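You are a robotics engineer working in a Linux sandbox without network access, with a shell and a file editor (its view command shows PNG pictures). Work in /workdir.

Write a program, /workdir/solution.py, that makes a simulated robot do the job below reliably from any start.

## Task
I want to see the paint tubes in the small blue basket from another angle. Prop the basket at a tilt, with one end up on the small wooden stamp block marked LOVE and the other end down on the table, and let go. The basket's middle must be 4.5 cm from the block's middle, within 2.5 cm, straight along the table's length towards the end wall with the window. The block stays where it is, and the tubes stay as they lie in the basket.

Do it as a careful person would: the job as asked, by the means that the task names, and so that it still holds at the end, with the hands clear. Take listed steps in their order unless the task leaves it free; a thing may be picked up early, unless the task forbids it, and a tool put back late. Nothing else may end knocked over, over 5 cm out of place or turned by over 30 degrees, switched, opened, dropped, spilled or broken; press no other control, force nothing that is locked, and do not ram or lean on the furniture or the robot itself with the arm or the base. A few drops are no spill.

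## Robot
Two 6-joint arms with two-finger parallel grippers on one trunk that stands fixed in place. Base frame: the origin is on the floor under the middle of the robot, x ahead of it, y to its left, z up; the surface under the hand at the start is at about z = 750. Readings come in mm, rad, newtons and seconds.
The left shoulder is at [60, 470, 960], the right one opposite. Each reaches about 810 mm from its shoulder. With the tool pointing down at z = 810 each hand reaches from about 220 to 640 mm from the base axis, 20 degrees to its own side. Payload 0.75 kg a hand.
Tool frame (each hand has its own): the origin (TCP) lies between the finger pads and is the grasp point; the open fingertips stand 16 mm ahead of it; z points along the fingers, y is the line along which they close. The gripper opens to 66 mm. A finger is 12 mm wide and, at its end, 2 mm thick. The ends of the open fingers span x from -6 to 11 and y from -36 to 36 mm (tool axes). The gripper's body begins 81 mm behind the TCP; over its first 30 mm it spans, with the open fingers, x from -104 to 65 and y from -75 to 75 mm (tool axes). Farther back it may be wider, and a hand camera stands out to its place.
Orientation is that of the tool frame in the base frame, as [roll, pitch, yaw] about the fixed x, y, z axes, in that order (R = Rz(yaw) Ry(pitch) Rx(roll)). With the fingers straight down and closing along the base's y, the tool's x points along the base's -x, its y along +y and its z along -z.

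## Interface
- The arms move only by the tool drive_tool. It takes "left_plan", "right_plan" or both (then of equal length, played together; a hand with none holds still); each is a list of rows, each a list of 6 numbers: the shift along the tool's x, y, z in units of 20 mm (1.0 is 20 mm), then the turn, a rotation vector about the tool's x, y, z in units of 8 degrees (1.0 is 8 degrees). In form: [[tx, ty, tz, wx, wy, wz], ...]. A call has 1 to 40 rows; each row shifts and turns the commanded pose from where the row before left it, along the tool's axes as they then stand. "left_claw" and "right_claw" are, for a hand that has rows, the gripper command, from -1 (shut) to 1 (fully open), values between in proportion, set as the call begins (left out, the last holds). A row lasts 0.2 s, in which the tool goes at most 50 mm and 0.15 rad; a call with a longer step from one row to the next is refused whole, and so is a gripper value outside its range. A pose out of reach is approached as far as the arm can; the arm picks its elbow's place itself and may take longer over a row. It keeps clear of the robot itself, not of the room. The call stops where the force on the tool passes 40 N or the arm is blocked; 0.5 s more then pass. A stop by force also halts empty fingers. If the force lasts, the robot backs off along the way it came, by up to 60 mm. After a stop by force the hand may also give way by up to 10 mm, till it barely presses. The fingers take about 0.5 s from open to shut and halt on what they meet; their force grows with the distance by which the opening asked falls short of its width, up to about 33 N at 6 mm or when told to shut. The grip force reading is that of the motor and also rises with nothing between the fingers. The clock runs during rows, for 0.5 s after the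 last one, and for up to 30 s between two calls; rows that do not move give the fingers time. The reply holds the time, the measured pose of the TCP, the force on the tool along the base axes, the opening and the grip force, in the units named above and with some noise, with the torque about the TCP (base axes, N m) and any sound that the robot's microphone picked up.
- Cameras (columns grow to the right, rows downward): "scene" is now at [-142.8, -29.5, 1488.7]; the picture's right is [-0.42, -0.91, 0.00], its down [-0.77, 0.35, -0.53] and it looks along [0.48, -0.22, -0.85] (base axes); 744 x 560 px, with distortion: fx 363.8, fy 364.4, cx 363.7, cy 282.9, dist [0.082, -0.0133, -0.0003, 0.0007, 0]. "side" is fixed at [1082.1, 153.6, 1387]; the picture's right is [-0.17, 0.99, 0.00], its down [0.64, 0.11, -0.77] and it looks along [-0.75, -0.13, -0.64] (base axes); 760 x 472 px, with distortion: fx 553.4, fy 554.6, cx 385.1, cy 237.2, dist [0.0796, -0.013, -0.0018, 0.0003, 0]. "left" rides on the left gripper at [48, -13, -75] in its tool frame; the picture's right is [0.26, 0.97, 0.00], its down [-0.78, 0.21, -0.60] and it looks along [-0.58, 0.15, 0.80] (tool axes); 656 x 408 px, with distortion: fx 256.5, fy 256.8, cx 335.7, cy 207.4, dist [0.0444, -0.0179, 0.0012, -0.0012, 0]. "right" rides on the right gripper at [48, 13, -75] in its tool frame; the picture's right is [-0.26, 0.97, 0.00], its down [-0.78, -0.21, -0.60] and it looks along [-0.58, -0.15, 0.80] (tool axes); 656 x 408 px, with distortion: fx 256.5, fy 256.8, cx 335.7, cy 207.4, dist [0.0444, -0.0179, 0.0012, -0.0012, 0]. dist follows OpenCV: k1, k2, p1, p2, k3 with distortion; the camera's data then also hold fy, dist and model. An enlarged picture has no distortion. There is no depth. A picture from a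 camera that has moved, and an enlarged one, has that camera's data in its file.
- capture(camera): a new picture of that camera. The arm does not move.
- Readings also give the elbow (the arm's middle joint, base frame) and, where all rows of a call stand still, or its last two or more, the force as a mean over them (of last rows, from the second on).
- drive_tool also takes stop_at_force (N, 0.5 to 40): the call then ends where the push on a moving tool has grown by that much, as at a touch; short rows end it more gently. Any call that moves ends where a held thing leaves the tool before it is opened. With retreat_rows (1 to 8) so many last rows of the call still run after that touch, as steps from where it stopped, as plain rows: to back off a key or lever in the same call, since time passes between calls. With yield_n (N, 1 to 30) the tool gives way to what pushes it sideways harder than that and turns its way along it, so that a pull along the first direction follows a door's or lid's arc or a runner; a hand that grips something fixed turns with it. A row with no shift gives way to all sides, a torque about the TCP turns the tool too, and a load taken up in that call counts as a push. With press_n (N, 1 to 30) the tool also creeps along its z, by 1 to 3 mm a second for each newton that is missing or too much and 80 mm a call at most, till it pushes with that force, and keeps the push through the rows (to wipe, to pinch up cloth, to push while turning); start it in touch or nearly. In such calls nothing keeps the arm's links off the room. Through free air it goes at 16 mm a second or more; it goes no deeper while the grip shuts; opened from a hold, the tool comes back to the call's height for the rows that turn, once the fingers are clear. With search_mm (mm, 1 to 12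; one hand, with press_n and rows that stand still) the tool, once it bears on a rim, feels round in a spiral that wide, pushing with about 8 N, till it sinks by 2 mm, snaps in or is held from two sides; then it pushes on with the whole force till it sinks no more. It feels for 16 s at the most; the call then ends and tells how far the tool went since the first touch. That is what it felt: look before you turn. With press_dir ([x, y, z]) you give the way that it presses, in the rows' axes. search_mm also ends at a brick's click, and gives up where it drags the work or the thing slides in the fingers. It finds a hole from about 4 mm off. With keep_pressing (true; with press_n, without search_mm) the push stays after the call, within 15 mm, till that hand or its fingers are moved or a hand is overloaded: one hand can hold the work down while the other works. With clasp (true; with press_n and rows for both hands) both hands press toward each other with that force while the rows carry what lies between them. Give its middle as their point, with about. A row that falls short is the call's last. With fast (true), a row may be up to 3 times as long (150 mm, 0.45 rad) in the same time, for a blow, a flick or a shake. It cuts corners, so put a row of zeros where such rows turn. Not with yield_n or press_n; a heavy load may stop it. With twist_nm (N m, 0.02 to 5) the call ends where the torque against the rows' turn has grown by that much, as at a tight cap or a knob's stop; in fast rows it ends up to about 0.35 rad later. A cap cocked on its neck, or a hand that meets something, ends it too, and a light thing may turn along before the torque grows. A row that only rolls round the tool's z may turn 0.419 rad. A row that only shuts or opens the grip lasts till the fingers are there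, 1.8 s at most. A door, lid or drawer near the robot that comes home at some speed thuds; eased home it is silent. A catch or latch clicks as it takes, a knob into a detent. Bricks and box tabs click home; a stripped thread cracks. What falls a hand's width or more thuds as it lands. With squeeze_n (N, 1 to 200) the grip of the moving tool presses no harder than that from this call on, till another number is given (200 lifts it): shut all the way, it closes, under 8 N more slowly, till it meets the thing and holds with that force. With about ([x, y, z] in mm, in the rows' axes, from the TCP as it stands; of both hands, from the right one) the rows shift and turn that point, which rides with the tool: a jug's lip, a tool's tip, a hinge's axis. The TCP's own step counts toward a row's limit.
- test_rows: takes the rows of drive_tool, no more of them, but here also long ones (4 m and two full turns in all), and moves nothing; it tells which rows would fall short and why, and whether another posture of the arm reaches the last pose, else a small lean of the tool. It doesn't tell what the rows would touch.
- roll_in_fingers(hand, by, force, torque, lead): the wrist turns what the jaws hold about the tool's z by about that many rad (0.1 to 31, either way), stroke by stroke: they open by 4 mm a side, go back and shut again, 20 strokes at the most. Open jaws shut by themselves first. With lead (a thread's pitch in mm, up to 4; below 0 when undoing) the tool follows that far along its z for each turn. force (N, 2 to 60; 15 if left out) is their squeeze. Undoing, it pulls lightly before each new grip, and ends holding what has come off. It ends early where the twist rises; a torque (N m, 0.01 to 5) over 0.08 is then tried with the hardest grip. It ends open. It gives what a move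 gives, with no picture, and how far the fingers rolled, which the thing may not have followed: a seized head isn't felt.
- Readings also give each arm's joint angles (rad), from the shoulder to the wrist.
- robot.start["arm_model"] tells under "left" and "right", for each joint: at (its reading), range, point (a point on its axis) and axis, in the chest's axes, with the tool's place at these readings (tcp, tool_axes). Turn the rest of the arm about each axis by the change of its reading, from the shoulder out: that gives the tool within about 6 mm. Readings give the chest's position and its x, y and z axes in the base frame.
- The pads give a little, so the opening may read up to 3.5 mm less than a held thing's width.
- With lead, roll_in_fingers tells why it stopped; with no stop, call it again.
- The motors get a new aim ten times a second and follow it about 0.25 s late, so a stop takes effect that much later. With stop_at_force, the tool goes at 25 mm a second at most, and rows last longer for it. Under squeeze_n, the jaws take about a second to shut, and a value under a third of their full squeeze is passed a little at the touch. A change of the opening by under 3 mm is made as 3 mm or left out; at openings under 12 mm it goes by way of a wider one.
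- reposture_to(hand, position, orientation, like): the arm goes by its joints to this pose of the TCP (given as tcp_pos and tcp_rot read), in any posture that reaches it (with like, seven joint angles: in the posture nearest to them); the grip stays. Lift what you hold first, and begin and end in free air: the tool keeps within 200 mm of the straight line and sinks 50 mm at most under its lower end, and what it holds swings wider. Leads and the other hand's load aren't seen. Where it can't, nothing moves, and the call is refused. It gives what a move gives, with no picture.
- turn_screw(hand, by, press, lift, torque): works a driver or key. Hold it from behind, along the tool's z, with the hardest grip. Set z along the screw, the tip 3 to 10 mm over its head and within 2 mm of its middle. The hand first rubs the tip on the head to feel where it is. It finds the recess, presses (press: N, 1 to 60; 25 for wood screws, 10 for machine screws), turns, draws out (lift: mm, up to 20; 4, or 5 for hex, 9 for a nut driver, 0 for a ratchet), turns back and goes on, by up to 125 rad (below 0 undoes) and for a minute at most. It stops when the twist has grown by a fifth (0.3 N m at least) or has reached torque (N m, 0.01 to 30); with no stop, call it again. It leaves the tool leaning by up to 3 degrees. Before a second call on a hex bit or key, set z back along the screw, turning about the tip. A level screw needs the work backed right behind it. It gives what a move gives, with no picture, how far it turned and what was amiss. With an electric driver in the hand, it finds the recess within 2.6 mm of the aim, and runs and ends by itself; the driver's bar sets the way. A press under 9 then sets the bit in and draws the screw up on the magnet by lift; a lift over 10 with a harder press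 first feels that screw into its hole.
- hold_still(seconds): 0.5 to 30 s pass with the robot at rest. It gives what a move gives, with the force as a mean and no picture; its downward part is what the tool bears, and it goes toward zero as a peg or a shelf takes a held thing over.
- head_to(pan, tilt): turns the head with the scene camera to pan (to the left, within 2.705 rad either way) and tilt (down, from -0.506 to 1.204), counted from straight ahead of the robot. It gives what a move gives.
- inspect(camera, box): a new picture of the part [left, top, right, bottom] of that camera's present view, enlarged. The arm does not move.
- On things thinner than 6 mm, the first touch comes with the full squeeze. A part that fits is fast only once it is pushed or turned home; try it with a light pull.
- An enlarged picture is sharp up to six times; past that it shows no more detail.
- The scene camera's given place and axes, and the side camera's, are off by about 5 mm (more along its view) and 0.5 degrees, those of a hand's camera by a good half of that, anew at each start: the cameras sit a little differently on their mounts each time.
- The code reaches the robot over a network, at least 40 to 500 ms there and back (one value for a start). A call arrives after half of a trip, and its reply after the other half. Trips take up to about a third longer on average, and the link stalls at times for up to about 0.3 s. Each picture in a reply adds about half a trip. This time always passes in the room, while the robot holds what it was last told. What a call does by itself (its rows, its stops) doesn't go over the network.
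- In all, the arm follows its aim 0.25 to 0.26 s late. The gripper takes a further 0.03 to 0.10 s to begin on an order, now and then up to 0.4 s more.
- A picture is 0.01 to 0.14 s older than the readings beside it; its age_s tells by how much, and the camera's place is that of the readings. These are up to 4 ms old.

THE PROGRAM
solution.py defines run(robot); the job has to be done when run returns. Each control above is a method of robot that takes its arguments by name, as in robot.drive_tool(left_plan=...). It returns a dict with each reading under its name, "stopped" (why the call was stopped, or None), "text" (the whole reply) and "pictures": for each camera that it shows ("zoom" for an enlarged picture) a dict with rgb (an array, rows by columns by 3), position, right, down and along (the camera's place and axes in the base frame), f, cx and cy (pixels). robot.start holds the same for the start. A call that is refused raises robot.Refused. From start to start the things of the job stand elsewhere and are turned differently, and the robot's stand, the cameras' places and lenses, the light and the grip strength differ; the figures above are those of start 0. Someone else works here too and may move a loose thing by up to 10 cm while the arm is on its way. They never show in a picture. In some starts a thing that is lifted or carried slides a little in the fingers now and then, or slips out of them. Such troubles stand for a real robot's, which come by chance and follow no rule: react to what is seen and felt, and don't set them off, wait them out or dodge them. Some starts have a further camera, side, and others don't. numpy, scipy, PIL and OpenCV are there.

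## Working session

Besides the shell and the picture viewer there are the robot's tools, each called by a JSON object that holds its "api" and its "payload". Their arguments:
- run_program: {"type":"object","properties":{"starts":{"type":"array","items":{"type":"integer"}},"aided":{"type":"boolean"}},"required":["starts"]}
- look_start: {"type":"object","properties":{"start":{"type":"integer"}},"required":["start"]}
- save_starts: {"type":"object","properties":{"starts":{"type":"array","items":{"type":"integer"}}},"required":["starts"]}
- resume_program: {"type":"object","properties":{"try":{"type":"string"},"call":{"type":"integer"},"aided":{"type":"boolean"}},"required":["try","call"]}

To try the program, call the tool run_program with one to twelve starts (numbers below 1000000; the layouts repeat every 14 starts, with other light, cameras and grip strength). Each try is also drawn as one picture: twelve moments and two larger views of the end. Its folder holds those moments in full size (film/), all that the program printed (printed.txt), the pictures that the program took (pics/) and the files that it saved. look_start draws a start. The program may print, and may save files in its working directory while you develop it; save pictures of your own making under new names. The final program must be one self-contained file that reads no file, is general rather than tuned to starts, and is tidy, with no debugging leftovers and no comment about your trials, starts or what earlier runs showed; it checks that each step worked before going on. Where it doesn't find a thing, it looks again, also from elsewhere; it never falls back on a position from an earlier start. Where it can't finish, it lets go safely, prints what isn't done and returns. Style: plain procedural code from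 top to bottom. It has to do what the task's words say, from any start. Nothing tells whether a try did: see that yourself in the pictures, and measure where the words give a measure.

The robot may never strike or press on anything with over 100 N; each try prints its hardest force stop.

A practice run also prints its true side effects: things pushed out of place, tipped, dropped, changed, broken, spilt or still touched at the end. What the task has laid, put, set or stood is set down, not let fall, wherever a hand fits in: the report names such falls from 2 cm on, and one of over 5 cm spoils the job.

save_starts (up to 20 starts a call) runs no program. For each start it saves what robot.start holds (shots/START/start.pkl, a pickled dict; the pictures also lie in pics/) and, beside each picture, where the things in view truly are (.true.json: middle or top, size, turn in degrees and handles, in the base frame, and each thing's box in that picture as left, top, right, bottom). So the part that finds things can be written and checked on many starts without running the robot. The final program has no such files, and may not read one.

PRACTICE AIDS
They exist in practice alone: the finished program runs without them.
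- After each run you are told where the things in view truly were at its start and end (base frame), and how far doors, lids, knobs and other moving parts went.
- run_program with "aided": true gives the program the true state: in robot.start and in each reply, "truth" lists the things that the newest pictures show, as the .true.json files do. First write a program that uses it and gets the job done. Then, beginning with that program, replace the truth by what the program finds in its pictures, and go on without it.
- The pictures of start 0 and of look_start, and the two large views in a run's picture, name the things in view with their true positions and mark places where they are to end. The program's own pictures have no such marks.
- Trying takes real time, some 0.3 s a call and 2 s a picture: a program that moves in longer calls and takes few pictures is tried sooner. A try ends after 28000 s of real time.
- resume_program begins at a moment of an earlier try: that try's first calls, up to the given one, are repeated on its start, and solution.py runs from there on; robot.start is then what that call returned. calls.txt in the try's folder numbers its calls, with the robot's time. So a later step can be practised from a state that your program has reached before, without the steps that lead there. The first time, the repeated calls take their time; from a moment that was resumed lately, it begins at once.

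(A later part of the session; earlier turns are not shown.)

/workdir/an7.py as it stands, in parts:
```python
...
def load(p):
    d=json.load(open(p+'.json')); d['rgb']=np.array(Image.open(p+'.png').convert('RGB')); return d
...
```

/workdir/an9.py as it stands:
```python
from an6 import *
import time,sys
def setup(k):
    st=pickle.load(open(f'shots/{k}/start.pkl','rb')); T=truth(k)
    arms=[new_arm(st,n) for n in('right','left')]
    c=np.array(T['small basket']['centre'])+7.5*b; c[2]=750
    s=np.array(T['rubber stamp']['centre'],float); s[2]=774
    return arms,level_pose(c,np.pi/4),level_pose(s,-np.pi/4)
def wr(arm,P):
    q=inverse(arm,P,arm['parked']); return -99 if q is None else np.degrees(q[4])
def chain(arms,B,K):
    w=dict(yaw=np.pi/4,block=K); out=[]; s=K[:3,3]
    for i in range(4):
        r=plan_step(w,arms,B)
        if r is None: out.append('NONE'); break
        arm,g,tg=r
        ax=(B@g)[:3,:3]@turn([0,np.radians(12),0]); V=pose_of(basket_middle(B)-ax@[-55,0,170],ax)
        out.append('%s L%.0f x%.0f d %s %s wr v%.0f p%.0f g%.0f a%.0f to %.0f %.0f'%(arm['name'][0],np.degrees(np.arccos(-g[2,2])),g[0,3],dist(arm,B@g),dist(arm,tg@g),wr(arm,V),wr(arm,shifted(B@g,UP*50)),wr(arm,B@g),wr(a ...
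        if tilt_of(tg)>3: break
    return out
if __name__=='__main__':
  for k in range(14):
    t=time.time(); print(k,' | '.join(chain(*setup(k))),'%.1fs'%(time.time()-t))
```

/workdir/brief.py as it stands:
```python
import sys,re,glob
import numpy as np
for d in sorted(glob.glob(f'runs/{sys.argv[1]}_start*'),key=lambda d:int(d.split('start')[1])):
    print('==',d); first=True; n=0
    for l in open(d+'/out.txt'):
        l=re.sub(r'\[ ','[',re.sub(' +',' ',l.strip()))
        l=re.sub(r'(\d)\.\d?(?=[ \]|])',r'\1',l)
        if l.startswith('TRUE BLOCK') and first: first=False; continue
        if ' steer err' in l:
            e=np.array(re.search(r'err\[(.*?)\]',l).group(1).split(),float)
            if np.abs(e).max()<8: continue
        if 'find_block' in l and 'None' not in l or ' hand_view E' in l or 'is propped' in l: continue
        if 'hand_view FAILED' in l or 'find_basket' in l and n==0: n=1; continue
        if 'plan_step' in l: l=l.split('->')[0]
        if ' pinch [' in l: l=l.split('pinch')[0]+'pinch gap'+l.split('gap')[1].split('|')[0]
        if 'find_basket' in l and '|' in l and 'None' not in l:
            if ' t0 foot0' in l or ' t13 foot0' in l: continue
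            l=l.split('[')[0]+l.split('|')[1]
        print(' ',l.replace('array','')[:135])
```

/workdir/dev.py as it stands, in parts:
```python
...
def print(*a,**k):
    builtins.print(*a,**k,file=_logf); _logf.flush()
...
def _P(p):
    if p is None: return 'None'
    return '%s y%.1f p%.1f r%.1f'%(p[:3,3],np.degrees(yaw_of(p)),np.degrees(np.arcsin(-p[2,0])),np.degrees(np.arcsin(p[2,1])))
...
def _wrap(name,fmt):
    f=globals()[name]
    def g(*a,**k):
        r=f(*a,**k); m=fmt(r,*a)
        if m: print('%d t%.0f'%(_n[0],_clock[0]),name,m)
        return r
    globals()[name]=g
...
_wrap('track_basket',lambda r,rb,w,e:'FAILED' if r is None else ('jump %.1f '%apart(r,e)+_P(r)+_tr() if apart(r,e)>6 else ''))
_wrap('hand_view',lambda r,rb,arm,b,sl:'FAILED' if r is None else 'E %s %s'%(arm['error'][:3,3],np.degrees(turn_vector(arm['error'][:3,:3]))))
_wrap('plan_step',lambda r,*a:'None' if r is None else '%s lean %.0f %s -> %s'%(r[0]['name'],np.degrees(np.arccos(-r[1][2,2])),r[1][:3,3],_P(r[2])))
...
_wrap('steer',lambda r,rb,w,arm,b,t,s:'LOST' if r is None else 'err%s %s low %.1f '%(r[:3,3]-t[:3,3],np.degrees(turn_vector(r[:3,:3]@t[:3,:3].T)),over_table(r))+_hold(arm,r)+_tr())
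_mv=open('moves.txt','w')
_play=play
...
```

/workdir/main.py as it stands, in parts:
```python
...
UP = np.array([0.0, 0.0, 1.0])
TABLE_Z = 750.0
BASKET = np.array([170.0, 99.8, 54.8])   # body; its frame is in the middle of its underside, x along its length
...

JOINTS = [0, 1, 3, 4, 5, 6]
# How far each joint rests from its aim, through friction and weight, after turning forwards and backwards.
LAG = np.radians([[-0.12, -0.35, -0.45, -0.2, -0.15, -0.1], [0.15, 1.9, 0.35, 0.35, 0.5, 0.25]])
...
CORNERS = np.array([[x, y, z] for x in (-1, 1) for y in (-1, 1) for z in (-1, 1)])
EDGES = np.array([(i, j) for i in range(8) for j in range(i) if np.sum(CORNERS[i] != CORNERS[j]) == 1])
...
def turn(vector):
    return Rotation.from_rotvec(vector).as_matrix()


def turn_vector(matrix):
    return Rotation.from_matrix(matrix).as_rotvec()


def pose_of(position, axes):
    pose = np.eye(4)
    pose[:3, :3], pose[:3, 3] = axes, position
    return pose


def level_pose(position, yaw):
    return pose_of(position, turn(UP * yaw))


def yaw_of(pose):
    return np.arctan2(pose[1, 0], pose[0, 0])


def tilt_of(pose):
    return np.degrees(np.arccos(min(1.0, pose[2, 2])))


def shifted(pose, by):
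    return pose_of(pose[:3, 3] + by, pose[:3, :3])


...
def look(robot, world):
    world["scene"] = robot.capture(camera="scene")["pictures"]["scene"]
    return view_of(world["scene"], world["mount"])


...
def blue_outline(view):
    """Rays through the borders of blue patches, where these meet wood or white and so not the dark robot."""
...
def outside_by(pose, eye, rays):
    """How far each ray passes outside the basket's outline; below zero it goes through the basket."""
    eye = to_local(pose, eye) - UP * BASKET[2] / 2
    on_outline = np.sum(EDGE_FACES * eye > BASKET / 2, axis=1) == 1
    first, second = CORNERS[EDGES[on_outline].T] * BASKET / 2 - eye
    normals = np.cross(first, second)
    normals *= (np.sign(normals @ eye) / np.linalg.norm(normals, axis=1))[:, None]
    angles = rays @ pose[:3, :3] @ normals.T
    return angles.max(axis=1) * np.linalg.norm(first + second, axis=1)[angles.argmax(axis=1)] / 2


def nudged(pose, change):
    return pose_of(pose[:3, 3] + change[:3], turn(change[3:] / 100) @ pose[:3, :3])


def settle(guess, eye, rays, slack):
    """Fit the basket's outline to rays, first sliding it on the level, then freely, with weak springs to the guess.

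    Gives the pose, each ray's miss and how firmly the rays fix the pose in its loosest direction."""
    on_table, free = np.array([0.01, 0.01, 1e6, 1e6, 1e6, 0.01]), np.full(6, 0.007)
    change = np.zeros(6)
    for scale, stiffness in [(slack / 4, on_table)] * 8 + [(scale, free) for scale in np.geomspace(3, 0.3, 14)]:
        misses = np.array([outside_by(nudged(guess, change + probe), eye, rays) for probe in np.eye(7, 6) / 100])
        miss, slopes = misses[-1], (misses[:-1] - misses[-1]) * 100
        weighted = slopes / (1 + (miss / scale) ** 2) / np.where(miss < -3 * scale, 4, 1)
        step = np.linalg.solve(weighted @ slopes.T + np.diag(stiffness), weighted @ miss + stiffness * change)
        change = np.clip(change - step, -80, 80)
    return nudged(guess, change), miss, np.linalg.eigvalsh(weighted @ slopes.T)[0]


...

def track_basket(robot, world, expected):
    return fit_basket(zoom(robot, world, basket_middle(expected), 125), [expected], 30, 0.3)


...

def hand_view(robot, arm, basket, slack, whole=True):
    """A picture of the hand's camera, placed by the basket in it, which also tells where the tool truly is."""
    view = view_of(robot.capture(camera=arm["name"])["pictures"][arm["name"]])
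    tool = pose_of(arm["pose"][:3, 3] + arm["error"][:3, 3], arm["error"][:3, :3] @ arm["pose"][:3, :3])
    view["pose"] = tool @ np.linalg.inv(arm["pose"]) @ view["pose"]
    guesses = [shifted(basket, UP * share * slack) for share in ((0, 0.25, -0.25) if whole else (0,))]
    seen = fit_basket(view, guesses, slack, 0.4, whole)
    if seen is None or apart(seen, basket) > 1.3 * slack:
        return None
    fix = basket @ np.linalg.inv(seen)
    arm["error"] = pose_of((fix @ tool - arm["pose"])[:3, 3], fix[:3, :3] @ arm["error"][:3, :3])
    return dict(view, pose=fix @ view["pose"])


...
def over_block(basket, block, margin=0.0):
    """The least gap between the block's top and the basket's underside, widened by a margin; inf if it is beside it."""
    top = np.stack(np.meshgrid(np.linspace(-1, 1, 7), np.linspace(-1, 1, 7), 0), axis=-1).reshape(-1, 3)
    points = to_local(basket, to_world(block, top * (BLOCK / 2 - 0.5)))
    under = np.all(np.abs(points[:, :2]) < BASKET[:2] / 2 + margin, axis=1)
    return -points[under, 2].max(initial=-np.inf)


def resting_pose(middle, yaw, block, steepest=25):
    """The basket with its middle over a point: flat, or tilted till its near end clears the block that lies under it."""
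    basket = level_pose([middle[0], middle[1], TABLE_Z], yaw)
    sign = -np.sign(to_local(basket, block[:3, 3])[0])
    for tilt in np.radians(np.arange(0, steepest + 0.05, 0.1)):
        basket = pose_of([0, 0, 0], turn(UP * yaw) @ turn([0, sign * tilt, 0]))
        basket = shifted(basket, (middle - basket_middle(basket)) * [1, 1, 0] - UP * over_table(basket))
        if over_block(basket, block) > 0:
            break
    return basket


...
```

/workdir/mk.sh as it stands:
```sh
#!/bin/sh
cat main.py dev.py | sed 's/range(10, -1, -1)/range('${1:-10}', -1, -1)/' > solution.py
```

```bash
cd /workdir && cat > an11.py <<'EOF'
from an9 import *
rng=np.random.default_rng(int(sys.argv[1]) if len(sys.argv)>1 else 0)
def overlap(B,K): return np.isfinite(over_block(B,K,10))
for what in('basket','block'):
  tot=bad=0
  for k in range(14):
    arms,B,K=setup(k); fails=[]
    for i in range(12):
        r=rng.uniform(40,100); t=rng.uniform(0,2*np.pi); d=r*np.array([np.cos(t),np.sin(t),0]); y=np.radians(rng.uniform(-20,20))
        B2,K2=(level_pose(B[:3,3]+d,yaw_of(B)+y),K) if what=='basket' else (B,level_pose(K[:3,3]+d,yaw_of(K)+y))
        if overlap(B2,K2): continue
        o=chain(arms,B2,K2); tot+=1
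        if o[-1]=='NONE' or len(o)>3: bad+=1; fails.append('(%.0f,%.0f,%.0f:%d)'%(d@a,-d@b,np.degrees(y),len(o)))
    print(what,k,'B u%.0f v%.0f K u%.0f v%.0f'%(B[:3,3]@a,-B[:3,3]@b,K[:3,3]@a,-K[:3,3]@b),*fails,flush=True)
  print(what,bad,'/',tot)
EOF
python3 an11.py
```

```text
basket 0 B u551 v328 K u233 v349
basket 1 B u442 v345 K u223 v402
basket 2 B u518 v318 K u216 v367
basket 3 B u457 v380 K u247 v418
basket 4 B u512 v381 K u255 v433 (-36,86,7:1) (31,93,10:1)
basket 5 B u540 v303 K u226 v389
basket 6 B u556 v301 K u238 v405
basket 7 B u443 v386 K u237 v407 (-12,84,-14:1)
basket 8 B u605 v352 K u276 v410 (-27,67,20:1) (10,68,-17:1)
basket 9 B u526 v342 K u241 v419
basket 10 B u481 v325 K u219 v424 (-30,86,-4:1)
basket 11 B u423 v328 K u216 v426
basket 12 B u521 v330 K u285 v415
basket 13 B u479 v351 K u258 v380
basket 6 / 168
block 0 B u551 v328 K u233 v349
block 1 B u442 v345 K u223 v402
block 2 B u518 v318 K u216 v367
block 3 B u457 v380 K u247 v418
block 4 B u512 v381 K u255 v433 (93,32,11:1) (80,54,-17:1)
block 5 B u540 v303 K u226 v389
block 6 B u556 v301 K u238 v405
block 7 B u443 v386 K u237 v407
block 8 B u605 v352 K u276 v410
block 9 B u526 v342 K u241 v419 (66,63,7:1)
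block 10 B u481 v325 K u219 v424
block 11 B u423 v328 K u216 v426
block 12 B u521 v330 K u285 v415
block 13 B u479 v351 K u258 v380
block 3 / 168
```

```bash
cd /workdir && python3 - <<'EOF'
s=open('main.py').read()
s=s.replace('''    """The basket with its middle over a point: flat, or tilted till its near end clears the block that lies under it."""''','''    """The basket with its middle over a point: flat, or tilted till its near end clears the block under it."""''')
open('main.py','w').write(s)
d=open('dev.py').read()
d=d.replace("_wrap('hand_view',lambda r,rb,arm,b,sl:","_wrap('hand_view',lambda r,rb,arm,b,sl,*x:")
d=d.replace("_mv=open(","_wrap('come_over_wall',lambda r,*a:_P(r))\n_mv=open(")
open('dev.py','w').write(d)
EOF
awk 'length>120{print FILENAME": "FNR": "length}' main.py; ./mk.sh; python3 -m pyflakes main.py 2>&1 | head; python3 -c "import ast;ast.parse(open('solution.py').read())"
```

```text
python3.13: No module named pyflakes
```

{"api": "run_program", "payload": {"starts": [20,21,22,23,24,25], "aided": true}}

```text
start 20: the program ran to its end; ended at 110 s after 111 calls; force stops 0; side effects: none; picture: runs/012_start20/film.png
truly, at the start (base frame, mm): small basket middle [611.0, 175.0, 789.0], turned -45.0 degrees; craft table top [467.0, -325.0, 750.0], turned -45.0 degrees; rubber stamp middle [455.0, -118.0, 762.0], turned -45.0 degrees; badge back middle [467.0, -339.0, 753.0], turned -135.0 degrees; badge front middle [523.0, -283.0, 754.0], turned -135.0 degrees
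truly, at the end (base frame, mm): small basket middle [490.0, -87.0, 807.0], turned -45.0 degrees; craft table top [467.0, -325.0, 750.0], turned -45.0 degrees; plain card middle [410.0, -438.0, 750.0], turned -135.0 degrees; badge back middle [467.0, -339.0, 753.0], turned -135.0 degrees; gift tag middle [308.0, -513.0, 751.0], turned -135.0 degrees; badge back middle [509.0, -382.0, 753.0], turned -135.0 degrees; badge front middle [523.0, -283.0, 754.0], turned -135.0 degrees; rubber stamp middle [455.0, -118.0, 762.0], turned -45.0 degrees; badge front middle [566.0, -325.0, 754.0], turned -135.0 degrees; badge back middle [552.0, -424.0, 753.0], turned -135.0 degrees; gift tag middle [385.0, -590.0, 751.0], turned -135.0 degrees; paint tube middle [499.0, -101.0, 785.0], turned -45.0 degrees; paint tube middle [466.0, -68.0, 785.0], turned -45.0 degrees

start 21: the program ran to its end; ended at 105 s after 91 calls; force stops 0; side effects: none; picture: runs/012_start21/film.png
truly, at the start (base frame, mm): small basket middle [591.0, 35.0, 789.0], turned -45.0 degrees; craft table top [467.0, -325.0, 750.0], turned -45.0 degrees; rubber stamp middle [455.0, -120.0, 762.0], turned -45.0 degrees; badge back middle [467.0, -339.0, 753.0], turned -135.0 degrees; badge front middle [523.0, -283.0, 754.0], turned -135.0 degrees; gift box lid middle [619.0, -202.0, 760.0], turned -135.0 degrees; badge back middle [509.0, -382.0, 753.0], turned -135.0 degrees; badge front middle [566.0, -325.0, 754.0], turned -135.0 degrees; plain card middle [410.0, -438.0, 750.0], turned -135.0 degrees; paint tube middle [571.0, 57.0, 767.0], turned -45.0 degrees
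truly, at the end (base frame, mm): small basket middle [492.0, -89.0, 807.0], turned -45.0 degrees; craft table top [467.0, -325.0, 750.0], turned -45.0 degrees; plain card middle [410.0, -438.0, 750.0], turned -135.0 degrees; badge back middle [467.0, -339.0, 753.0], turned -135.0 degrees; gift tag middle [308.0, -513.0, 751.0], turned -135.0 degrees; badge back middle [509.0, -382.0, 753.0], turned -135.0 degrees; badge front middle [523.0, -283.0, 754.0], turned -135.0 degrees; rubber stamp middle [455.0, -119.0, 762.0], turned -45.0 degrees; badge front middle [566.0, -325.0, 754.0], turned -135.0 degrees; badge back middle [552.0, -424.0, 753.0], turned -135.0 degrees; gift tag middle [385.0, -590.0, 751.0], turned -135.0 degrees; paint tube middle [501.0, -102.0, 785.0], turned -45.0 degrees; paint tube middle [468.0, -69.0, 785.0], turned -45.0 degrees

start 22: the program ran to its end; ended at 134 s after 125 calls; force stops 0; side effects: none; picture: runs/012_start22/film.png
truly, at the start (base frame, mm): small basket middle [682.0, 172.0, 789.0], turned -45.0 degrees; craft table top [467.0, -325.0, 750.0], turned -45.0 degrees; rubber stamp middle [485.0, -95.0, 762.0], turned -45.0 degrees; paint tube middle [661.0, 194.0, 767.0], turned -45.0 degrees; paint tube middle [694.0, 162.0, 767.0], turned -45.0 degrees
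truly, at the end (base frame, mm): small basket middle [522.0, -65.0, 807.0], turned -45.0 degrees; craft table top [467.0, -325.0, 750.0], turned -45.0 degrees; plain card middle [410.0, -438.0, 750.0], turned -135.0 degrees; badge back middle [467.0, -339.0, 753.0], turned -135.0 degrees; gift tag middle [308.0, -513.0, 751.0], turned -135.0 degrees; badge back middle [509.0, -382.0, 753.0], turned -135.0 degrees; badge front middle [523.0, -283.0, 754.0], turned -135.0 degrees; badge front middle [566.0, -325.0, 754.0], turned -135.0 degrees; badge back middle [552.0, -424.0, 753.0], turned -135.0 degrees; gift tag middle [385.0, -590.0, 751.0], turned -135.0 degrees; rubber stamp middle [485.0, -95.0, 762.0], turned -45.0 degrees

start 23: the program ran to its end; ended at 112 s after 92 calls; force stops 0; side effects: none; picture: runs/012_start23/film.png
truly, at the start (base frame, mm): small basket middle [619.0, 125.0, 789.0], turned -45.0 degrees; craft table top [467.0, -325.0, 750.0], turned -45.0 degrees; rubber stamp middle [467.0, -126.0, 762.0], turned -45.0 degrees; paint tube middle [598.0, 147.0, 767.0], turned -45.0 degrees; paint tube middle [631.0, 115.0, 767.0], turned -45.0 degrees; badge back middle [467.0, -339.0, 753.0], turned -135.0 degrees; badge front middle [523.0, -283.0, 754.0], turned -135.0 degrees; gift box lid middle [619.0, -202.0, 760.0], turned -135.0 degrees; badge back middle [509.0, -382.0, 753.0], turned -135.0 degrees; badge front middle [566.0, -325.0, 754.0], turned -135.0 degrees; plain card middle [410.0, -438.0, 750.0], turned -135.0 degrees; badge back middle [552.0, -424.0, 753.0], turned -135.0 degrees
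truly, at the end (base frame, mm): small basket middle [503.0, -97.0, 807.0], turned -46.0 degrees; craft table top [467.0, -325.0, 750.0], turned -45.0 degrees; plain card middle [410.0, -438.0, 750.0], turned -135.0 degrees; badge back middle [467.0, -339.0, 753.0], turned -135.0 degrees; gift tag middle [308.0, -513.0, 751.0], turned -135.0 degrees; badge back middle [509.0, -382.0, 753.0], turned -135.0 degrees; badge front middle [523.0, -283.0, 754.0], turned -135.0 degrees; rubber stamp middle [467.0, -126.0, 762.0], turned -45.0 degrees; badge front middle [566.0, -325.0, 754.0], turned -135.0 degrees; badge back middle [552.0, -424.0, 753.0], turned -135.0 degrees; gift tag middle [385.0, -590.0, 751.0], turned -135.0 degrees; paint tube middle [511.0, -111.0, 785.0], turned -45.0 degrees; paint tube middle [479.0, -78.0, 785.0], turned -46.0 degrees

start 24: the program crashed; ended at 19 s after 15 calls; force stops 0; side effects: none; picture: runs/012_start24/film.png
truly, at the start (base frame, mm): small basket middle [575.0, 105.0, 789.0], turned -45.0 degrees; craft table top [467.0, -325.0, 750.0], turned -45.0 degrees; rubber stamp middle [455.0, -145.0, 762.0], turned -45.0 degrees; badge front middle [523.0, -283.0, 754.0], turned -135.0 degrees; badge back middle [467.0, -339.0, 753.0], turned -135.0 degrees; gift box lid middle [619.0, -202.0, 760.0], turned -135.0 degrees; badge front middle [566.0, -325.0, 754.0], turned -135.0 degrees; badge back middle [509.0, -382.0, 753.0], turned -135.0 degrees; paint tube middle [554.0, 127.0, 767.0], turned -45.0 degrees; paint tube middle [587.0, 95.0, 767.0], turned -45.0 degrees; plain card middle [410.0, -438.0, 750.0], turned -135.0 degrees; wooden plaque middle [693.0, -106.0, 756.0], turned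 -135.0 degrees; wooden rosette middle [672.0, -262.0, 754.0], turned -135.0 degrees; badge front middle [608.0, -368.0, 754.0], turned -135.0 degrees; badge back middle [552.0, -424.0, 753.0], turned -135.0 degrees
truly, at the end (base frame, mm): small basket middle [575.0, 105.0, 789.0], turned -45.0 degrees; craft table top [467.0, -325.0, 750.0], turned -45.0 degrees; paint tube middle [554.0, 127.0, 767.0], turned -45.0 degrees; paint tube middle [587.0, 95.0, 767.0], turned -45.0 degrees; clip box middle [757.0, 304.0, 767.0], turned -45.0 degrees; kraft gift box middle [778.0, -14.0, 765.0], turned -135.0 degrees; filled resin mould middle [877.0, 71.0, 758.0], turned -135.0 degrees; wooden plaque middle [693.0, -106.0, 756.0], turned -135.0 degrees; filled resin mould middle [940.0, 134.0, 758.0], turned -135.0 degrees; separated paint bottle middle [774.0, -138.0, 800.0], turned -135.0 degrees; rubber stamp middle [455.0, -145.0, 762.0], turned -45.0 degrees; plain card middle [410.0, -438.0, 750.0], turned -135.0 degrees; badge back middle [467.0, -339.0, 753.0], turned -135.0 degrees; separated paint bottle middle [841.0, -134.0, 800.0], turned -135.0 degrees; gift tag middle [308.0, -513.0, 751.0], turned -135.0 degrees; gift box lid middle [619.0, -202.0, 760.0], turned -135.0 degrees
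Traceback (most recent call last):
  File "solution.py", line 890, in run
    _run(_R(robot))
    ~~~~^^^^^^^^^^^
  File "solution.py", line 818, in run
    undone = prop_basket(robot, arms)
  File "solution.py", line 803, in prop_basket
    held = pinch(robot, world, arm, basket, grip, target)
  File "solution.py", line 862, in g
    r=f(*a,**k); m=fmt(r,*a)
  File "solution.py", line 719, in pinch
    basket = come_over_wall(robot, world, arm, basket, grip, target)
  File "solution.py", line 862, in g
    r=f(*a,**k); m=fmt(r,*a)
  File "solution.py", line 713, in come_over_wall
    hand_view(robot, arm, basket, 15, whole=False)
    ~~~~~~~~~^^^^^^^^^^^^^^^^^^^^^^^^^^^^^^^^^^^^^
  File "solution.py", line 862, in g
    r=f(*a,**k); m=fmt(r,*a)
  File "solution.py", line 442, in hand_view
    seen = fit_basket(view, guesses, slack, 0.4, whole)
  File "solution.py", line 379, in fit_basket
    pose, miss, firmness = settle(guess, eye, rays, slack)
                           ~~~~~~^^^^^^^^^^^^^^^^^^^^^^^^^
  File "solution.py", line 361, in settle
    misses = np.array([outside_by(nudged(guess, change + probe), eye, rays) for probe in np.eye(7, 6) / 100])
                       ~~~~~~~~~~^^^^^^^^^^^^^^^^^^^^^^^^^^^^^^^^^^^^^^^^^^
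  File "solution.py", line 347, in outside_by
    return angles.max(axis=1) * np.linalg.norm(first + second, axis=1)[angles.argmax(axis=1)] / 2
           ~~~~~~~~~~^^^^^^^^
ValueError: zero-size array to reduction operation maximum which has no identity

start 25: the program ran to its end; ended at 98 s after 90 calls; force stops 0; side effects: none; picture: runs/012_start25/film.png
truly, at the start (base frame, mm): small basket middle [536.0, 62.0, 789.0], turned -45.0 degrees; craft table top [431.0, -361.0, 750.0], turned -45.0 degrees; rubber stamp middle [454.0, -148.0, 762.0], turned -45.0 degrees; badge front middle [488.0, -318.0, 754.0], turned -135.0 degrees; gift box lid middle [583.0, -237.0, 760.0], turned -135.0 degrees; badge back middle [431.0, -375.0, 753.0], turned -135.0 degrees; paint tube middle [548.0, 52.0, 767.0], turned -45.0 degrees; paint tube middle [515.0, 84.0, 767.0], turned -45.0 degrees; badge front middle [530.0, -361.0, 754.0], turned -135.0 degrees; badge back middle [474.0, -417.0, 753.0], turned -135.0 degrees; wooden plaque middle [658.0, -141.0, 756.0], turned -135.0 degrees; wooden rosette middle [636.0, -297.0, 754.0], turned -135.0 degrees; plain card middle [375.0, -474.0, 750.0], turned -135.0 degrees; badge front middle [573.0, -403.0, 754.0], turned -135.0 degrees
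truly, at the end (base frame, mm): small basket middle [489.0, -120.0, 808.0], turned -45.0 degrees; craft table top [431.0, -361.0, 750.0], turned -45.0 degrees; badge back middle [431.0, -375.0, 753.0], turned -135.0 degrees; plain card middle [375.0, -474.0, 750.0], turned -135.0 degrees; badge front middle [488.0, -318.0, 754.0], turned -135.0 degrees; badge back middle [474.0, -417.0, 753.0], turned -135.0 degrees; gift tag middle [272.0, -548.0, 751.0], turned -135.0 degrees; rubber stamp middle [454.0, -148.0, 762.0], turned -45.0 degrees; badge front middle [530.0, -361.0, 754.0], turned -135.0 degrees; badge back middle [516.0, -460.0, 753.0], turned -135.0 degrees; paint tube middle [499.0, -134.0, 785.0], turned -45.0 degrees; paint tube middle [467.0, -101.0, 785.0], turned -45.0 degrees; badge front middle [573.0, -403.0, 754.0], turned -135.0 degrees; gift box lid middle [583.0, -237.0, 760.0], turned -135.0 degrees; gift tag middle [350.0, -626.0, 751.0], turned -135.0 degrees
```

```bash
cd /workdir && python3 brief.py 012; grep -h -E "hand_view|come_over|pinch" runs/012_start*/out.txt | cut -c1-150; ls runs/012_start24/pics | tail -6
```

```text
== runs/012_start20
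  13 t12 plan_step left lean 35 [83 0 40] 
  21 t24 come_over_wall [606 174 750] y44 p0 r0.1
  29 t32 pinch gap 2 tcp[84 -1 39]
  33 t34 steer err[-6 4 -9] [1 0 -1] low 0 tcp[84 -1 39]| true [605 178 791] y-46 t2 foot0
  74 t70 plan_step right lean 30 [-27 48 45] 
  82 t82 come_over_wall [512 9 751] y44 p0 r-0.0
  88 t87 pinch gap 2 tcp[-25 49 45]
  TRUE BLOCK 103 ([455.0, -118.0, 762], -45.0, 1)
  TRUE BLOCK 105 ([455.0, -118.0, 762], -45.0, 0)
  END along 46 side -2 | true [490 -87 807] y-45 t13 foot0 tubes [([1., -16]), ([1., 30])] t 109.7
== runs/012_start21
  8 t7 plan_step left lean 45 [83 0 49] 
  16 t23 come_over_wall [592 41 750] y45 p0 r-0.1
  22 t29 pinch gap 2 tcp[86 0 48]
  32 t36 steer err[5 -1 9] [-0 -1 0] low 19 tcp[86 1 49]| true [575 -1 811] y-45 t1 foot20
  53 t60 plan_step right lean 30 [-27 48 45] 
  61 t73 come_over_wall [557 -28 749] y44 p-0 r-0.0
  68 t80 pinch gap 2 tcp[-26 48 44]
  TRUE BLOCK 85 ([455.0, -119.0, 762], -45.0, 0)
  END along 47 side -4 | true [492 -89 807] y-45 t13 foot0 tubes [([1., -16]), ([1., 30])] t 104.7
== runs/012_start22
  13 t12 plan_step left lean 35 [-83 0 40] 
  21 t24 come_over_wall [678 185 749] y45 p0 r-0.0
  29 t32 track_basket jump 6 [676 187 749] y47 p0 r-0| true [680 175 789] y-43 t0 foot0
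  29 t32 pinch gap 2 tcp[-83 -0 41]
  62 t61 plan_step right lean 40 [-27 48 45] 
  70 t72 come_over_wall [540 45 749] y45 p0 r0.0
  77 t79 pinch gap 2 tcp[-25 52 48]
  TUBE MOVED 84 tube1 [1 30] -> [13 22] -44.0
  TUBE MOVED 84 tube0 [1 -16] -> [5 -25] -44.0
  The right arm stopped: stopped in row 11 (right hand): the held thing left the tool; the commanded pose is now the measured one
  84 t86 steer LOST
  89 t94 find_basket  true [540 -8 801] y-40 t9 foot0
  89 t94 plan_step right lean 40 [-27 48 45] 
  97 t106 come_over_wall [532 -1 762] y49 p8 r0.1
  104 t113 pinch gap 2 tcp[-27 49 43]
  END along 47 side -4 | true [522 -65 807] y-45 t13 foot0 tubes [([5., -25]), ([13., 22])] t 133.5
== runs/012_start23
  8 t7 plan_step left lean 45 [83 0 49] 
  16 t22 come_over_wall [619 124 749] y44 p-0 r0.0
  22 t29 pinch gap 2 tcp[85 0 49]
  53 t62 plan_step right lean 30 [-27 48 45] 
  61 t76 come_over_wall [537 -11 749] y44 p-0 r0.1
  67 t82 pinch gap 2 tcp[-26 47 44]
  END along 46 side -4 | true [503 -97 807] y-46 t13 foot0 tubes [([1., -16]), ([1., 30])] t 111.2
== runs/012_start24
  8 t7 plan_step left lean 35 [83 0 40] 
== runs/012_start25
  8 t8 plan_step left lean 35 [83 0 40] 
  16 t22 come_over_wall [540 60 749] y45 p-0 r0.0
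  22 t28 pinch gap 2 tcp[83 -1 40]
  49 t53 plan_step right lean 25 [-27 48 45] 
  57 t65 come_over_wall [477 -1 749] y44 p-0 r0.0
  63 t71 pinch gap 2 tcp[-26 46 44]
  END along 44 side -4 | true [489 -120 808] y-45 t13 foot0 tubes [([1., -16]), ([1., 30])] t 97.4
17 t18 hand_view E [ 2.9 -5.   4.1] [-1.2 -0.1  2.9]
20 t22 hand_view E [ 7.  -4.1  3. ] [-0.9  0.4  3. ]
21 t24 come_over_wall [606.3 174.8 750.3] y44.9 p0.1 r0.1
29 t32 pinch [605.6 174.1 750.3] y44.8 p0.1 r0.0 gap 2.3 tcp[84.2 -1.  39.1]| true [610 174 789] y-45 t0 foot0
78 t76 hand_view E [-3.2 -5.5  4. ] [ 2.4 -0.4  0.3]
81 t80 hand_view E [-3.3 -4.4  4.2] [ 1.9 -0.4  0.1]
82 t82 come_over_wall [512.8   9.1 751.1] y44.4 p0.0 r-0.0
88 t87 pinch [513.5   8.6 751. ] y44.5 p0.0 r-0.1 gap 2.3 tcp[-25.7  49.   45.5]| true [520  10 789] y-45 t0 foot0
12 t16 hand_view E [3.7 2.2 2.6] [2.2 0.2 1. ]
15 t20 hand_view E [ 6.9  0.3 -1. ] [2.5 1.6 0.9]
16 t23 come_over_wall [592.9  41.  750.1] y45.2 p0.1 r-0.1
22 t29 pinch [588.9  37.6 750. ] y44.8 p0.1 r-0.1 gap 2.2 tcp[86.4  0.5 48.2]| true [587  32 789] y-45 t0 foot0
57 t67 hand_view E [ 7.3 -0.5 -2.3] [-3.1 -1.7  2.5]
60 t70 hand_view E [ 5.4  4.  -4. ] [-3.3 -1.8  3.1]
61 t73 come_over_wall [557.2 -28.2 749.8] y44.9 p-0.1 r-0.0
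68 t80 pinch [558.4 -29.1 750.4] y45.1 p0.1 r-0.2 gap 2.2 tcp[-26.3  48.7  44.2]| true [557 -34 789] y-45 t0 foot0
17 t18 hand_view E [-0.9  9.3 -3. ] [ 2.   2.1 -1.1]
20 t22 hand_view E [-2.5 14.7 -2.9] [ 1.2  2.  -3.5]
21 t24 come_over_wall [678.3 185.1 749.9] y45.1 p0.0 r-0.0
29 t32 pinch [676.9 187.5 749.6] y47.3 p0.1 r-0.2 gap 2.2 tcp[-83.6  -0.7  41.2]| true [680 175 789] y-43 t0 foot0
66 t67 hand_view E [-7.1 10.8  1.2] [ 0.8 -2.8  2.6]
69 t71 hand_view E [-9.3 15.9  3. ] [ 0.3 -2.5  1.7]
70 t72 come_over_wall [540.2  45.2 749.8] y45.2 p0.0 r0.0
77 t79 pinch [543.1  43.4 749.7] y45.7 p-0.0 r-0.0 gap 2.2 tcp[-25.9  52.   48.2]| true [547  32 789] y-44 t0 foot0
93 t101 hand_view E [-3.9  8.3  0.4] [ 0.5 -2.7  2.1]
96 t104 hand_view E [-7.2 11.1  1.9] [ 0.8 -2.7  2. ]
97 t106 come_over_wall [532.7  -1.7 762.2] y49.9 p8.5 r0.1
104 t113 pinch [535.1  -3.5 762.3] y50.4 p8.6 r0.1 gap 2.2 tcp[-27.6  49.7  43.5]| true [543 -10 801] y-40 t8 foot0
12 t15 hand_view E [3.9 1.9 5.6] [ 0.8 -3.2 -3.1]
15 t20 hand_view E [4.7 2.3 5.5] [ 1.5 -3.5 -2.5]
16 t22 come_over_wall [619.4 124.2 749.9] y44.8 p-0.0 r0.0
22 t29 pinch [620.1 124.4 749.9] y44.8 p0.0 r-0.1 gap 2.2 tcp[85.5  0.3 49.8]| true [620 125 789] y-45 t0 foot0
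57 t69 hand_view E [ 4.1 -6.1 -0.5] [-0.5 -2.   1.2]
60 t73 hand_view E [ 1.6 -2.1 -0.3] [-0.9 -2.   0.7]
61 t76 come_over_wall [537.7 -11.2 749.7] y44.5 p-0.2 r0.1
67 t82 pinch [538.  -11.7 750.1] y44.6 p-0.1 r-0.1 gap 2.2 tcp[-26.5  47.   44.7]| true [538 -11 789] y-45 t0 foot0
12 t14 hand_view E [ 6.3 -6.6 -2.8] [-1.4  0.9  3.2]
12 t15 hand_view E [15.7 -2.8 -1. ] [-3.5  3.2  4.7]
15 t19 hand_view E [20.5 -2.8  1.1] [-3.6  3.5  4.7]
16 t22 come_over_wall [540.4  60.2 749.9] y45.1 p-0.0 r0.0
22 t28 pinch [539.5  58.4 749.6] y45.1 p-0.1 r-0.1 gap 2.0 tcp[83.6 -1.  40.4]| true [535  60 789] y-45 t0 foot0
53 t59 hand_view E [ 12.2 -17.8   0.3] [-0.5  1.6 -1.9]
56 t63 hand_view E [ 14.2 -16.2  -2. ] [-0.6  1.5 -1.9]
57 t65 come_over_wall [477.8  -1.1 749.7] y44.5 p-0.2 r0.0
63 t71 pinch [476.3  -0.3 750. ] y44.1 p-0.1 r-0.1 gap 2.0 tcp[-26.7  46.7  44.9]| true [472   2 789] y-46 t0 foot0
014_left.json
014_left.png
016_zoom.json
016_zoom.png
017_left.json
017_left.png
```

```bash
cd /workdir && cat mont.py; for k in 20 21 22 23 24 25; do ls runs/012_start$k/pics/*left.png | sed -n 3p; done > /tmp/l.txt; cat /tmp/l.txt; python3 mont.py m.png 3 0.75 $(cat /tmp/l.txt)
```

```text
import sys
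from PIL import Image, ImageDraw
def mont(fs,out,cols=2,scale=1.0,label=True):
    ims=[Image.open(f).convert('RGB') if isinstance(f,str) else Image.fromarray(f) for f in fs]
    w=max(i.size[0] for i in ims);h=max(i.size[1] for i in ims)
    rows=(len(ims)+cols-1)//cols
    W=Image.new('RGB',(w*cols,h*rows))
    for k,im in enumerate(ims):
        if label and isinstance(fs[k],str): ImageDraw.Draw(im).text((4,4),fs[k][-34:],fill=(255,0,0))
        W.paste(im,((k%cols)*w,(k//cols)*h))
    if scale!=1: W=W.resize((int(W.size[0]*scale),int(W.size[1]*scale)),Image.LANCZOS)
    W.save(out)
if __name__=='__main__':
    mont(sys.argv[4:],sys.argv[1],int(sys.argv[2]),float(sys.argv[3]))
runs/012_start20/pics/022_left.png
runs/012_start21/pics/017_left.png
runs/012_start22/pics/022_left.png
runs/012_start23/pics/017_left.png
runs/012_start24/pics/017_left.png
runs/012_start25/pics/017_left.png
```

View /workdir/m.png

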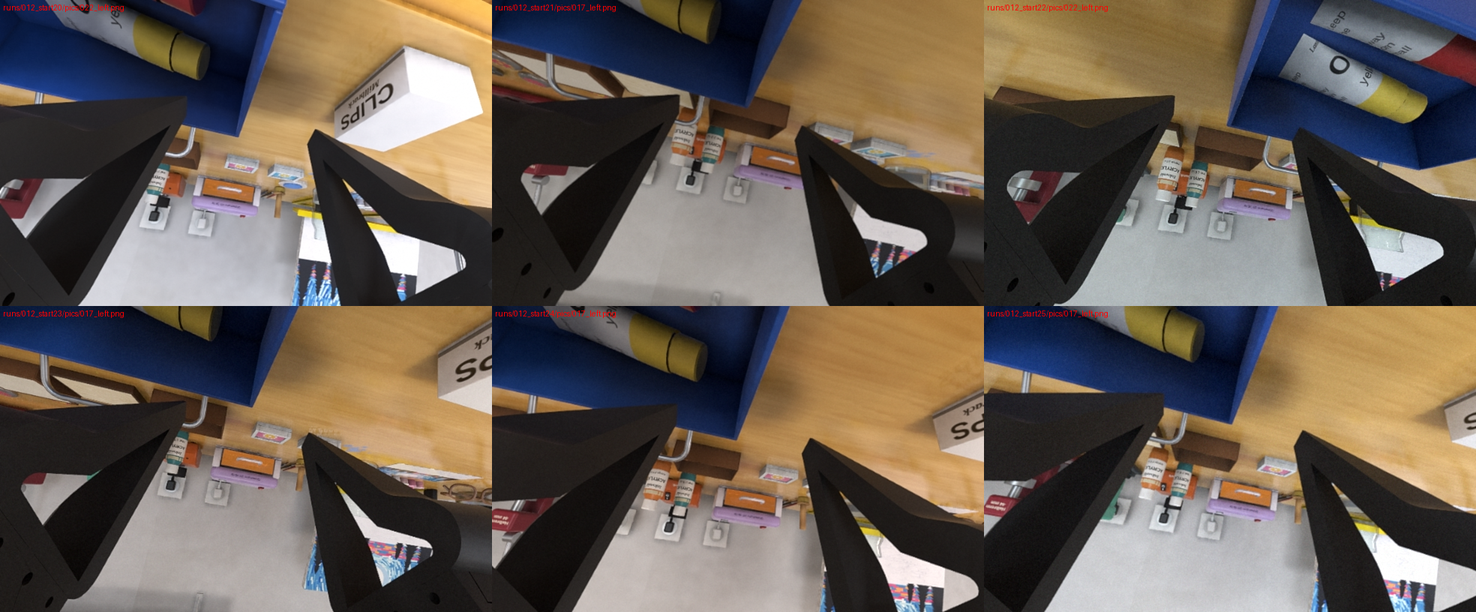

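```bash
cd /workdir && python3 - <<'EOF'
s=open('main.py').read()
def rep(a,b,n=1):
    global s
    assert s.count(a)==n,(a,s.count(a))
    s=s.replace(a,b)
rep('''    first, second = CORNERS[EDGES[on_outline].T] * BASKET / 2 - eye
''','''    if not on_outline.any():
        return np.full(len(rays), -BASKET[0])
    first, second = CORNERS[EDGES[on_outline].T] * BASKET / 2 - eye
''')
i=s.index('def settle('); j=s.index('def track_basket')
s=s[:i]+'''def settle(guess, eye, rays, slack, spring):
    """Fit the basket's outline to rays, first sliding it on the level, then freely, tied to the guess by springs.

    Gives the pose, each ray's miss and how firmly rays and springs fix the pose in its loosest direction."""
    on_table, free = spring + np.array([0, 0, 1e6, 1e6, 1e6, 0]), np.full(6, spring)
    change = np.zeros(6)
    for scale, springs in [(slack / 4, on_table)] * 8 + [(scale, free) for scale in np.geomspace(3, 0.3, 14)]:
        misses = np.array([outside_by(nudged(guess, change + probe), eye, rays) for probe in np.eye(7, 6) / 100])
        miss, slopes = misses[-1], (misses[:-1] - misses[-1]) * 100
        weighted = slopes / (1 + (miss / scale) ** 2) / np.where(miss < -3 * scale, 4, 1)
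        stiffness = weighted @ slopes.T + np.diag(springs)
        change = np.clip(change - np.linalg.solve(stiffness, weighted @ miss + springs * change), -80, 80)
    return nudged(guess, change), miss, np.linalg.eigvalsh(stiffness)[0]


def fit_basket(view, guesses, slack, share, spring=WEAK_SPRING):
    """The basket's pose from guesses that may be off by the slack; None unless that share of the outline fits it."""
    eye, outline = view["pose"][:3, 3], blue_outline(view)
    best, most = None, 80
    for guess in guesses:
        rays = outline[outside_by(guess, eye, outline) < slack]
        if len(rays) < most:
            continue
        pose, miss, firmness = settle(guess, eye, rays, slack, spring)
        fitting = np.sum(np.abs(miss) < 0.6)
        near_table = -35 < pose[2, 3] - TABLE_Z < 110 and tilt_of(pose) < 35
        if near_table and firmness > 0.009 and fitting > max(most, share * len(rays), 4 * np.sum(miss > 2)):
            best, most = pose, fitting
            if fitting > 0.9 * len(rays):
                break
    return best


'''+s[j:]
rep('def hand_view(robot, arm, basket, slack, whole=True):','def hand_view(robot, arm, basket, slack, spring=WEAK_SPRING):')
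rep('''    guesses = [shifted(basket, UP * share * slack) for share in ((0, 0.25, -0.25) if whole else (0,))]
    seen = fit_basket(view, guesses, slack, 0.4, whole)
''','''    seen = fit_basket(view, [shifted(basket, UP * share * slack) for share in (0, 0.25, -0.25)], slack, 0.4, spring)
''')
rep('hand_view(robot, arm, basket, 15, whole=False)','hand_view(robot, arm, basket, 15, FIRM_SPRING)')
rep('''
JOINTS = [''','''WEAK_SPRING, FIRM_SPRING = 0.007, 0.3    # tie a fit to its guess; the firm one is for views of a corner alone

JOINTS = [''')
open('main.py','w').write(s)
EOF
cat > an12.py <<'EOF'
from an6 import *
import re,sys,main
from PIL import Image
np.set_printoptions(precision=1,suppress=True,linewidth=200)
class Rb:
    def __init__(s,f): s.f=f
    def capture(s,camera):
        d=json.load(open(s.f.replace('.png','.json'))); d['rgb']=np.array(Image.open(s.f).convert('RGB')); return {'pictures':{camera:d}}
def nums(t): return np.array(re.findall(r'-?\d+\.\d*',t),float)
for d in sorted(glob.glob('runs/012_start*'))+sorted(glob.glob('runs/011_start*')):
    L=open(d+'/out.txt').read().split('\n'); rec=pickle.load(open(d+'/moves.pkl','rb'))
    fs=sorted(glob.glob(d+'/pics/*_left.png')+glob.glob(d+'/pics/*_right.png'))[2:]
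    hv=[(i,l) for i,l in enumerate(L) if ' hand_view ' in l]
    if len(hv)<len(fs): hv.append((len(L)-1,'%d t0 hand_view CRASH'%(int(hv[-1][1].split()[0])+3)))
    for k,((i,l),f) in enumerate(zip(hv,fs)):
        if k==0 or hv[k-1][0]<i-2 or any('plan_step' in x for x in L[hv[k-1][0]:i]) or 'FAILED' in hv[k-1][1]: continue
        n=int(l.split()[0]); name='left' if 'left' in f else 'right'
        pose=[r for r in rec if r['n']<n and r['name']==name][-1]['pose']
        e=nums(hv[k-1][1].split('E')[1]); 
        fb=[x for x in L[:i] if 'find_basket' in x][-1]; v=nums(fb.split('find_basket')[1].split('|')[0])
        nx=[x for x in L[i:] if 'come_over_wall [' in x]
        if nx: v=nums(nx[0].split('come_over_wall')[1])
        elif k==1: 
            nx=[x for x in L[i:] if 'pinch [' in x]
            if nx: v=nums(nx[0].split('pinch')[1].split('gap')[0])
        B=pose_of(v[:3],Rotation.from_euler('xyz',[v[5],v[4],v[3]],degrees=True).as_matrix())
        if 'CRASH' in l: B=level_pose([v[0],v[1],750],np.radians(v[3]))
        out=[]
        for sp in (0.007,0.1,0.3,1.0):
            arm=dict(name=name,pose=pose,error=pose_of(e[:3],turn(np.radians(e[3:]))))
            r=hand_view(Rb(f),arm,B,15,sp)
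            out.append('FAIL'.ljust(24) if r is None else ('%s %.1f'%(pose[:3,:3].T@(arm['error'][:3,3]-e[:3]),np.degrees(np.linalg.norm(turn_vector(arm['error'][:3,:3])-np.radians(e[3:]))))).ljust(24))
        print(d[5:].ljust(12),name[0],*out)
EOF
python3 an12.py
```

```text
012_start20  l FAIL                     [0.6 3.5 0.4] 0.3        [0.6 3.4 0.3] 0.3        [0.6 3.4 0.4] 0.3       
012_start20  r [-0.6  0.8  0.1] 0.5     [-0.6  0.8  0.1] 0.5     [-0.5  0.7  0. ] 0.4     [-0.4  0.5 -0. ] 0.3    
012_start21  l FAIL                     [1.8 0.9 2.5] 1.0        [1.9 0.6 1.2] 1.2        [2.1 0.8 2. ] 0.8       
012_start21  r [-0.4  4.5  2.5] 0.6     [0.8 3.7 1.9] 1.0        [0.8 4.6 1.4] 0.6        [1.7 3.7 1.4] 1.0       
012_start22  l [ 3.8  2.8 -3.1] 2.6     [1.1 0.6 1. ] 0.9        [0.8 0.1 2.1] 0.6        [ 0.9 -0.2  2. ] 0.6    
012_start22  r [-2.5  5.3 -0.1] 1.1     [-0.7  3.6 -0.9] 0.2     [-0.3  3.1 -1. ] 0.2     [-0.1  2.6 -1. ] 0.4    
012_start22  r [-0.6  4.4 -1.2] 0.2     [-0.6  4.3 -1.2] 0.3     [-0.2  4.2 -1.5] 0.4     [ 0.2  3.9 -1.7] 0.5    
012_start23  l FAIL                     [ 0.6  0.9 -1. ] 0.7     [ 0.6  0.9 -0.9] 0.7     [ 0.4  1.  -0.5] 0.5    
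012_start23  r [-0.8  4.6  0.3] 0.7     [1.1 2.5 0. ] 0.5        [1.1 2.3 0.2] 0.6        [ 0.7  3.1 -0.1] 0.3    
012_start24  l FAIL                     [-1.4 -2.7  0.8] 0.8     [-1.3 -2.7  0.6] 0.7     [-1.  -2.7  0.2] 0.6    
012_start25  l FAIL                     [-2.2  3.6 -1.5] 0.5     [-2.1  3.6 -1.5] 0.5     [-2.1  3.6 -1.5] 0.5    
012_start25  r [-1.2 -0.3  3.2] 0.2     [-0.7 -0.4  2.9] 0.2     [-0.1 -0.4  2.4] 0.3     [ 0.7 -0.2  1.8] 0.4    
011_start1   l FAIL                     [ 1.1 18.5 -0.8] 0.3     [ 0.8 18.5 -0.1] 0.7     [ 0.5 10.6 -1.8] 0.4    
011_start1   r [-1.5  1.3  0.4] 0.7     [-1.3  1.2  0.2] 0.7     [-1.   1.1  0. ] 0.6     [-0.7  0.8 -0.3] 0.4    
011_start1   r [-1.2  1.7 -0. ] 0.8     [-1.1  1.6 -0.1] 0.8     [-1.   1.6 -0.2] 0.7     [-0.7  1.3 -0.4] 0.6    
011_start1   r [-1.2  2.2  0.1] 1.1     [-1.1  2.1  0. ] 1.1     [-1.   2.  -0.1] 1.0     [-0.8  1.6 -0.4] 0.8    
011_start10  l FAIL                     [-1.   2.1  0.1] 0.5     [-0.9  2.1 -0. ] 0.5     [-0.8  2.  -0.1] 0.5    
011_start10  r [-1.4  0.3  0.2] 0.6     [-1.2  0.3  0.1] 0.6     [-1.   0.2 -0. ] 0.5     [-0.7 -0.1 -0.3] 0.4    
011_start13  l FAIL                     [-0.3 -2.5 -1. ] 0.5     [-0.3 -2.4 -1. ] 0.5     [-0.3 -2.4 -1. ] 0.5    
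011_start13  r [-0.4 -2.1  2.2] 1.1     [-0.4 -2.   2. ] 1.2     [-0.3 -2.   1.8] 1.2     [-0.3 -2.1  1.4] 1.1    
011_start2   l FAIL                     [ 0.4 -2.8  2. ] 0.6     [ 0.5 -2.8  1.9] 0.6     [ 0.8 -2.8  1.5] 0.4    
011_start2   r [1.6 1.4 0.3] 0.6        [1.4 1.4 0.4] 0.6        [1.1 1.4 0.5] 0.5        [0.8 1.2 0.6] 0.4       
011_start5   l FAIL                     [ 0.6 12.6 -0.7] 0.2     [ 0.5 12.6 -0.4] 0.2     [-1.5 12.   2.6] 2.3    
011_start5   r [-2.9  4.5  2.3] 2.3     [-0.3  2.2  1.1] 1.0     [0.2 1.9 0.6] 0.8        [0.7 0.8 0.6] 0.5       
011_start6   l FAIL                     [ 0.8  3.4 -0.3] 0.4     [ 0.8  3.4 -0.3] 0.3     [ 0.7  3.4 -0.1] 0.3    
011_start6   r [-2.   2.4  0.4] 1.7     [ 0.3 -0.   0.1] 0.3     [ 0.3 -0.2  0.2] 0.3     [ 0.1 -0.3  0.3] 0.3    
011_start7   l FAIL                     [1.  8.6 3.5] 2.1        [1.2 8.5 3.1] 2.0        [1.4 8.3 2.6] 1.8       
011_start7   r [0.7 3.  2.2] 1.3        [1.  3.5 1.7] 1.1        [1.5 3.5 1.3] 1.1        [1.7 4.5 0.6] 0.6       
011_start7   r [3.1 1.4 0.2] 1.8        [1.7 3.1 0.6] 1.0        [1.6 3.  0.7] 0.9        [1.6 3.  0.8] 0.9       
011_start9   l FAIL                     [ 0.2  4.4 -2.3] 1.2     [ 0.1  4.4 -2.1] 1.0     [-1.   4.6  0.5] 0.4    
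011_start9   r [-0.5  3.4 -0.2] 0.3     [ 0.5  2.2 -0.3] 0.9     [ 0.6  2.2 -0.3] 0.9     [ 0.7  2.3 -0.1] 0.8    
```

```bash
cd /workdir && sed -i 's/WEAK_SPRING, FIRM_SPRING = 0.007, 0.3 /WEAK_SPRING, FIRM_SPRING = 0.007, 0.2 /' main.py && ./mk.sh && grep -n "SPRING =" solution.py
```

```text
21:WEAK_SPRING, FIRM_SPRING = 0.007, 0.2    # tie a fit to its guess; the firm one is for views of a corner alone
```

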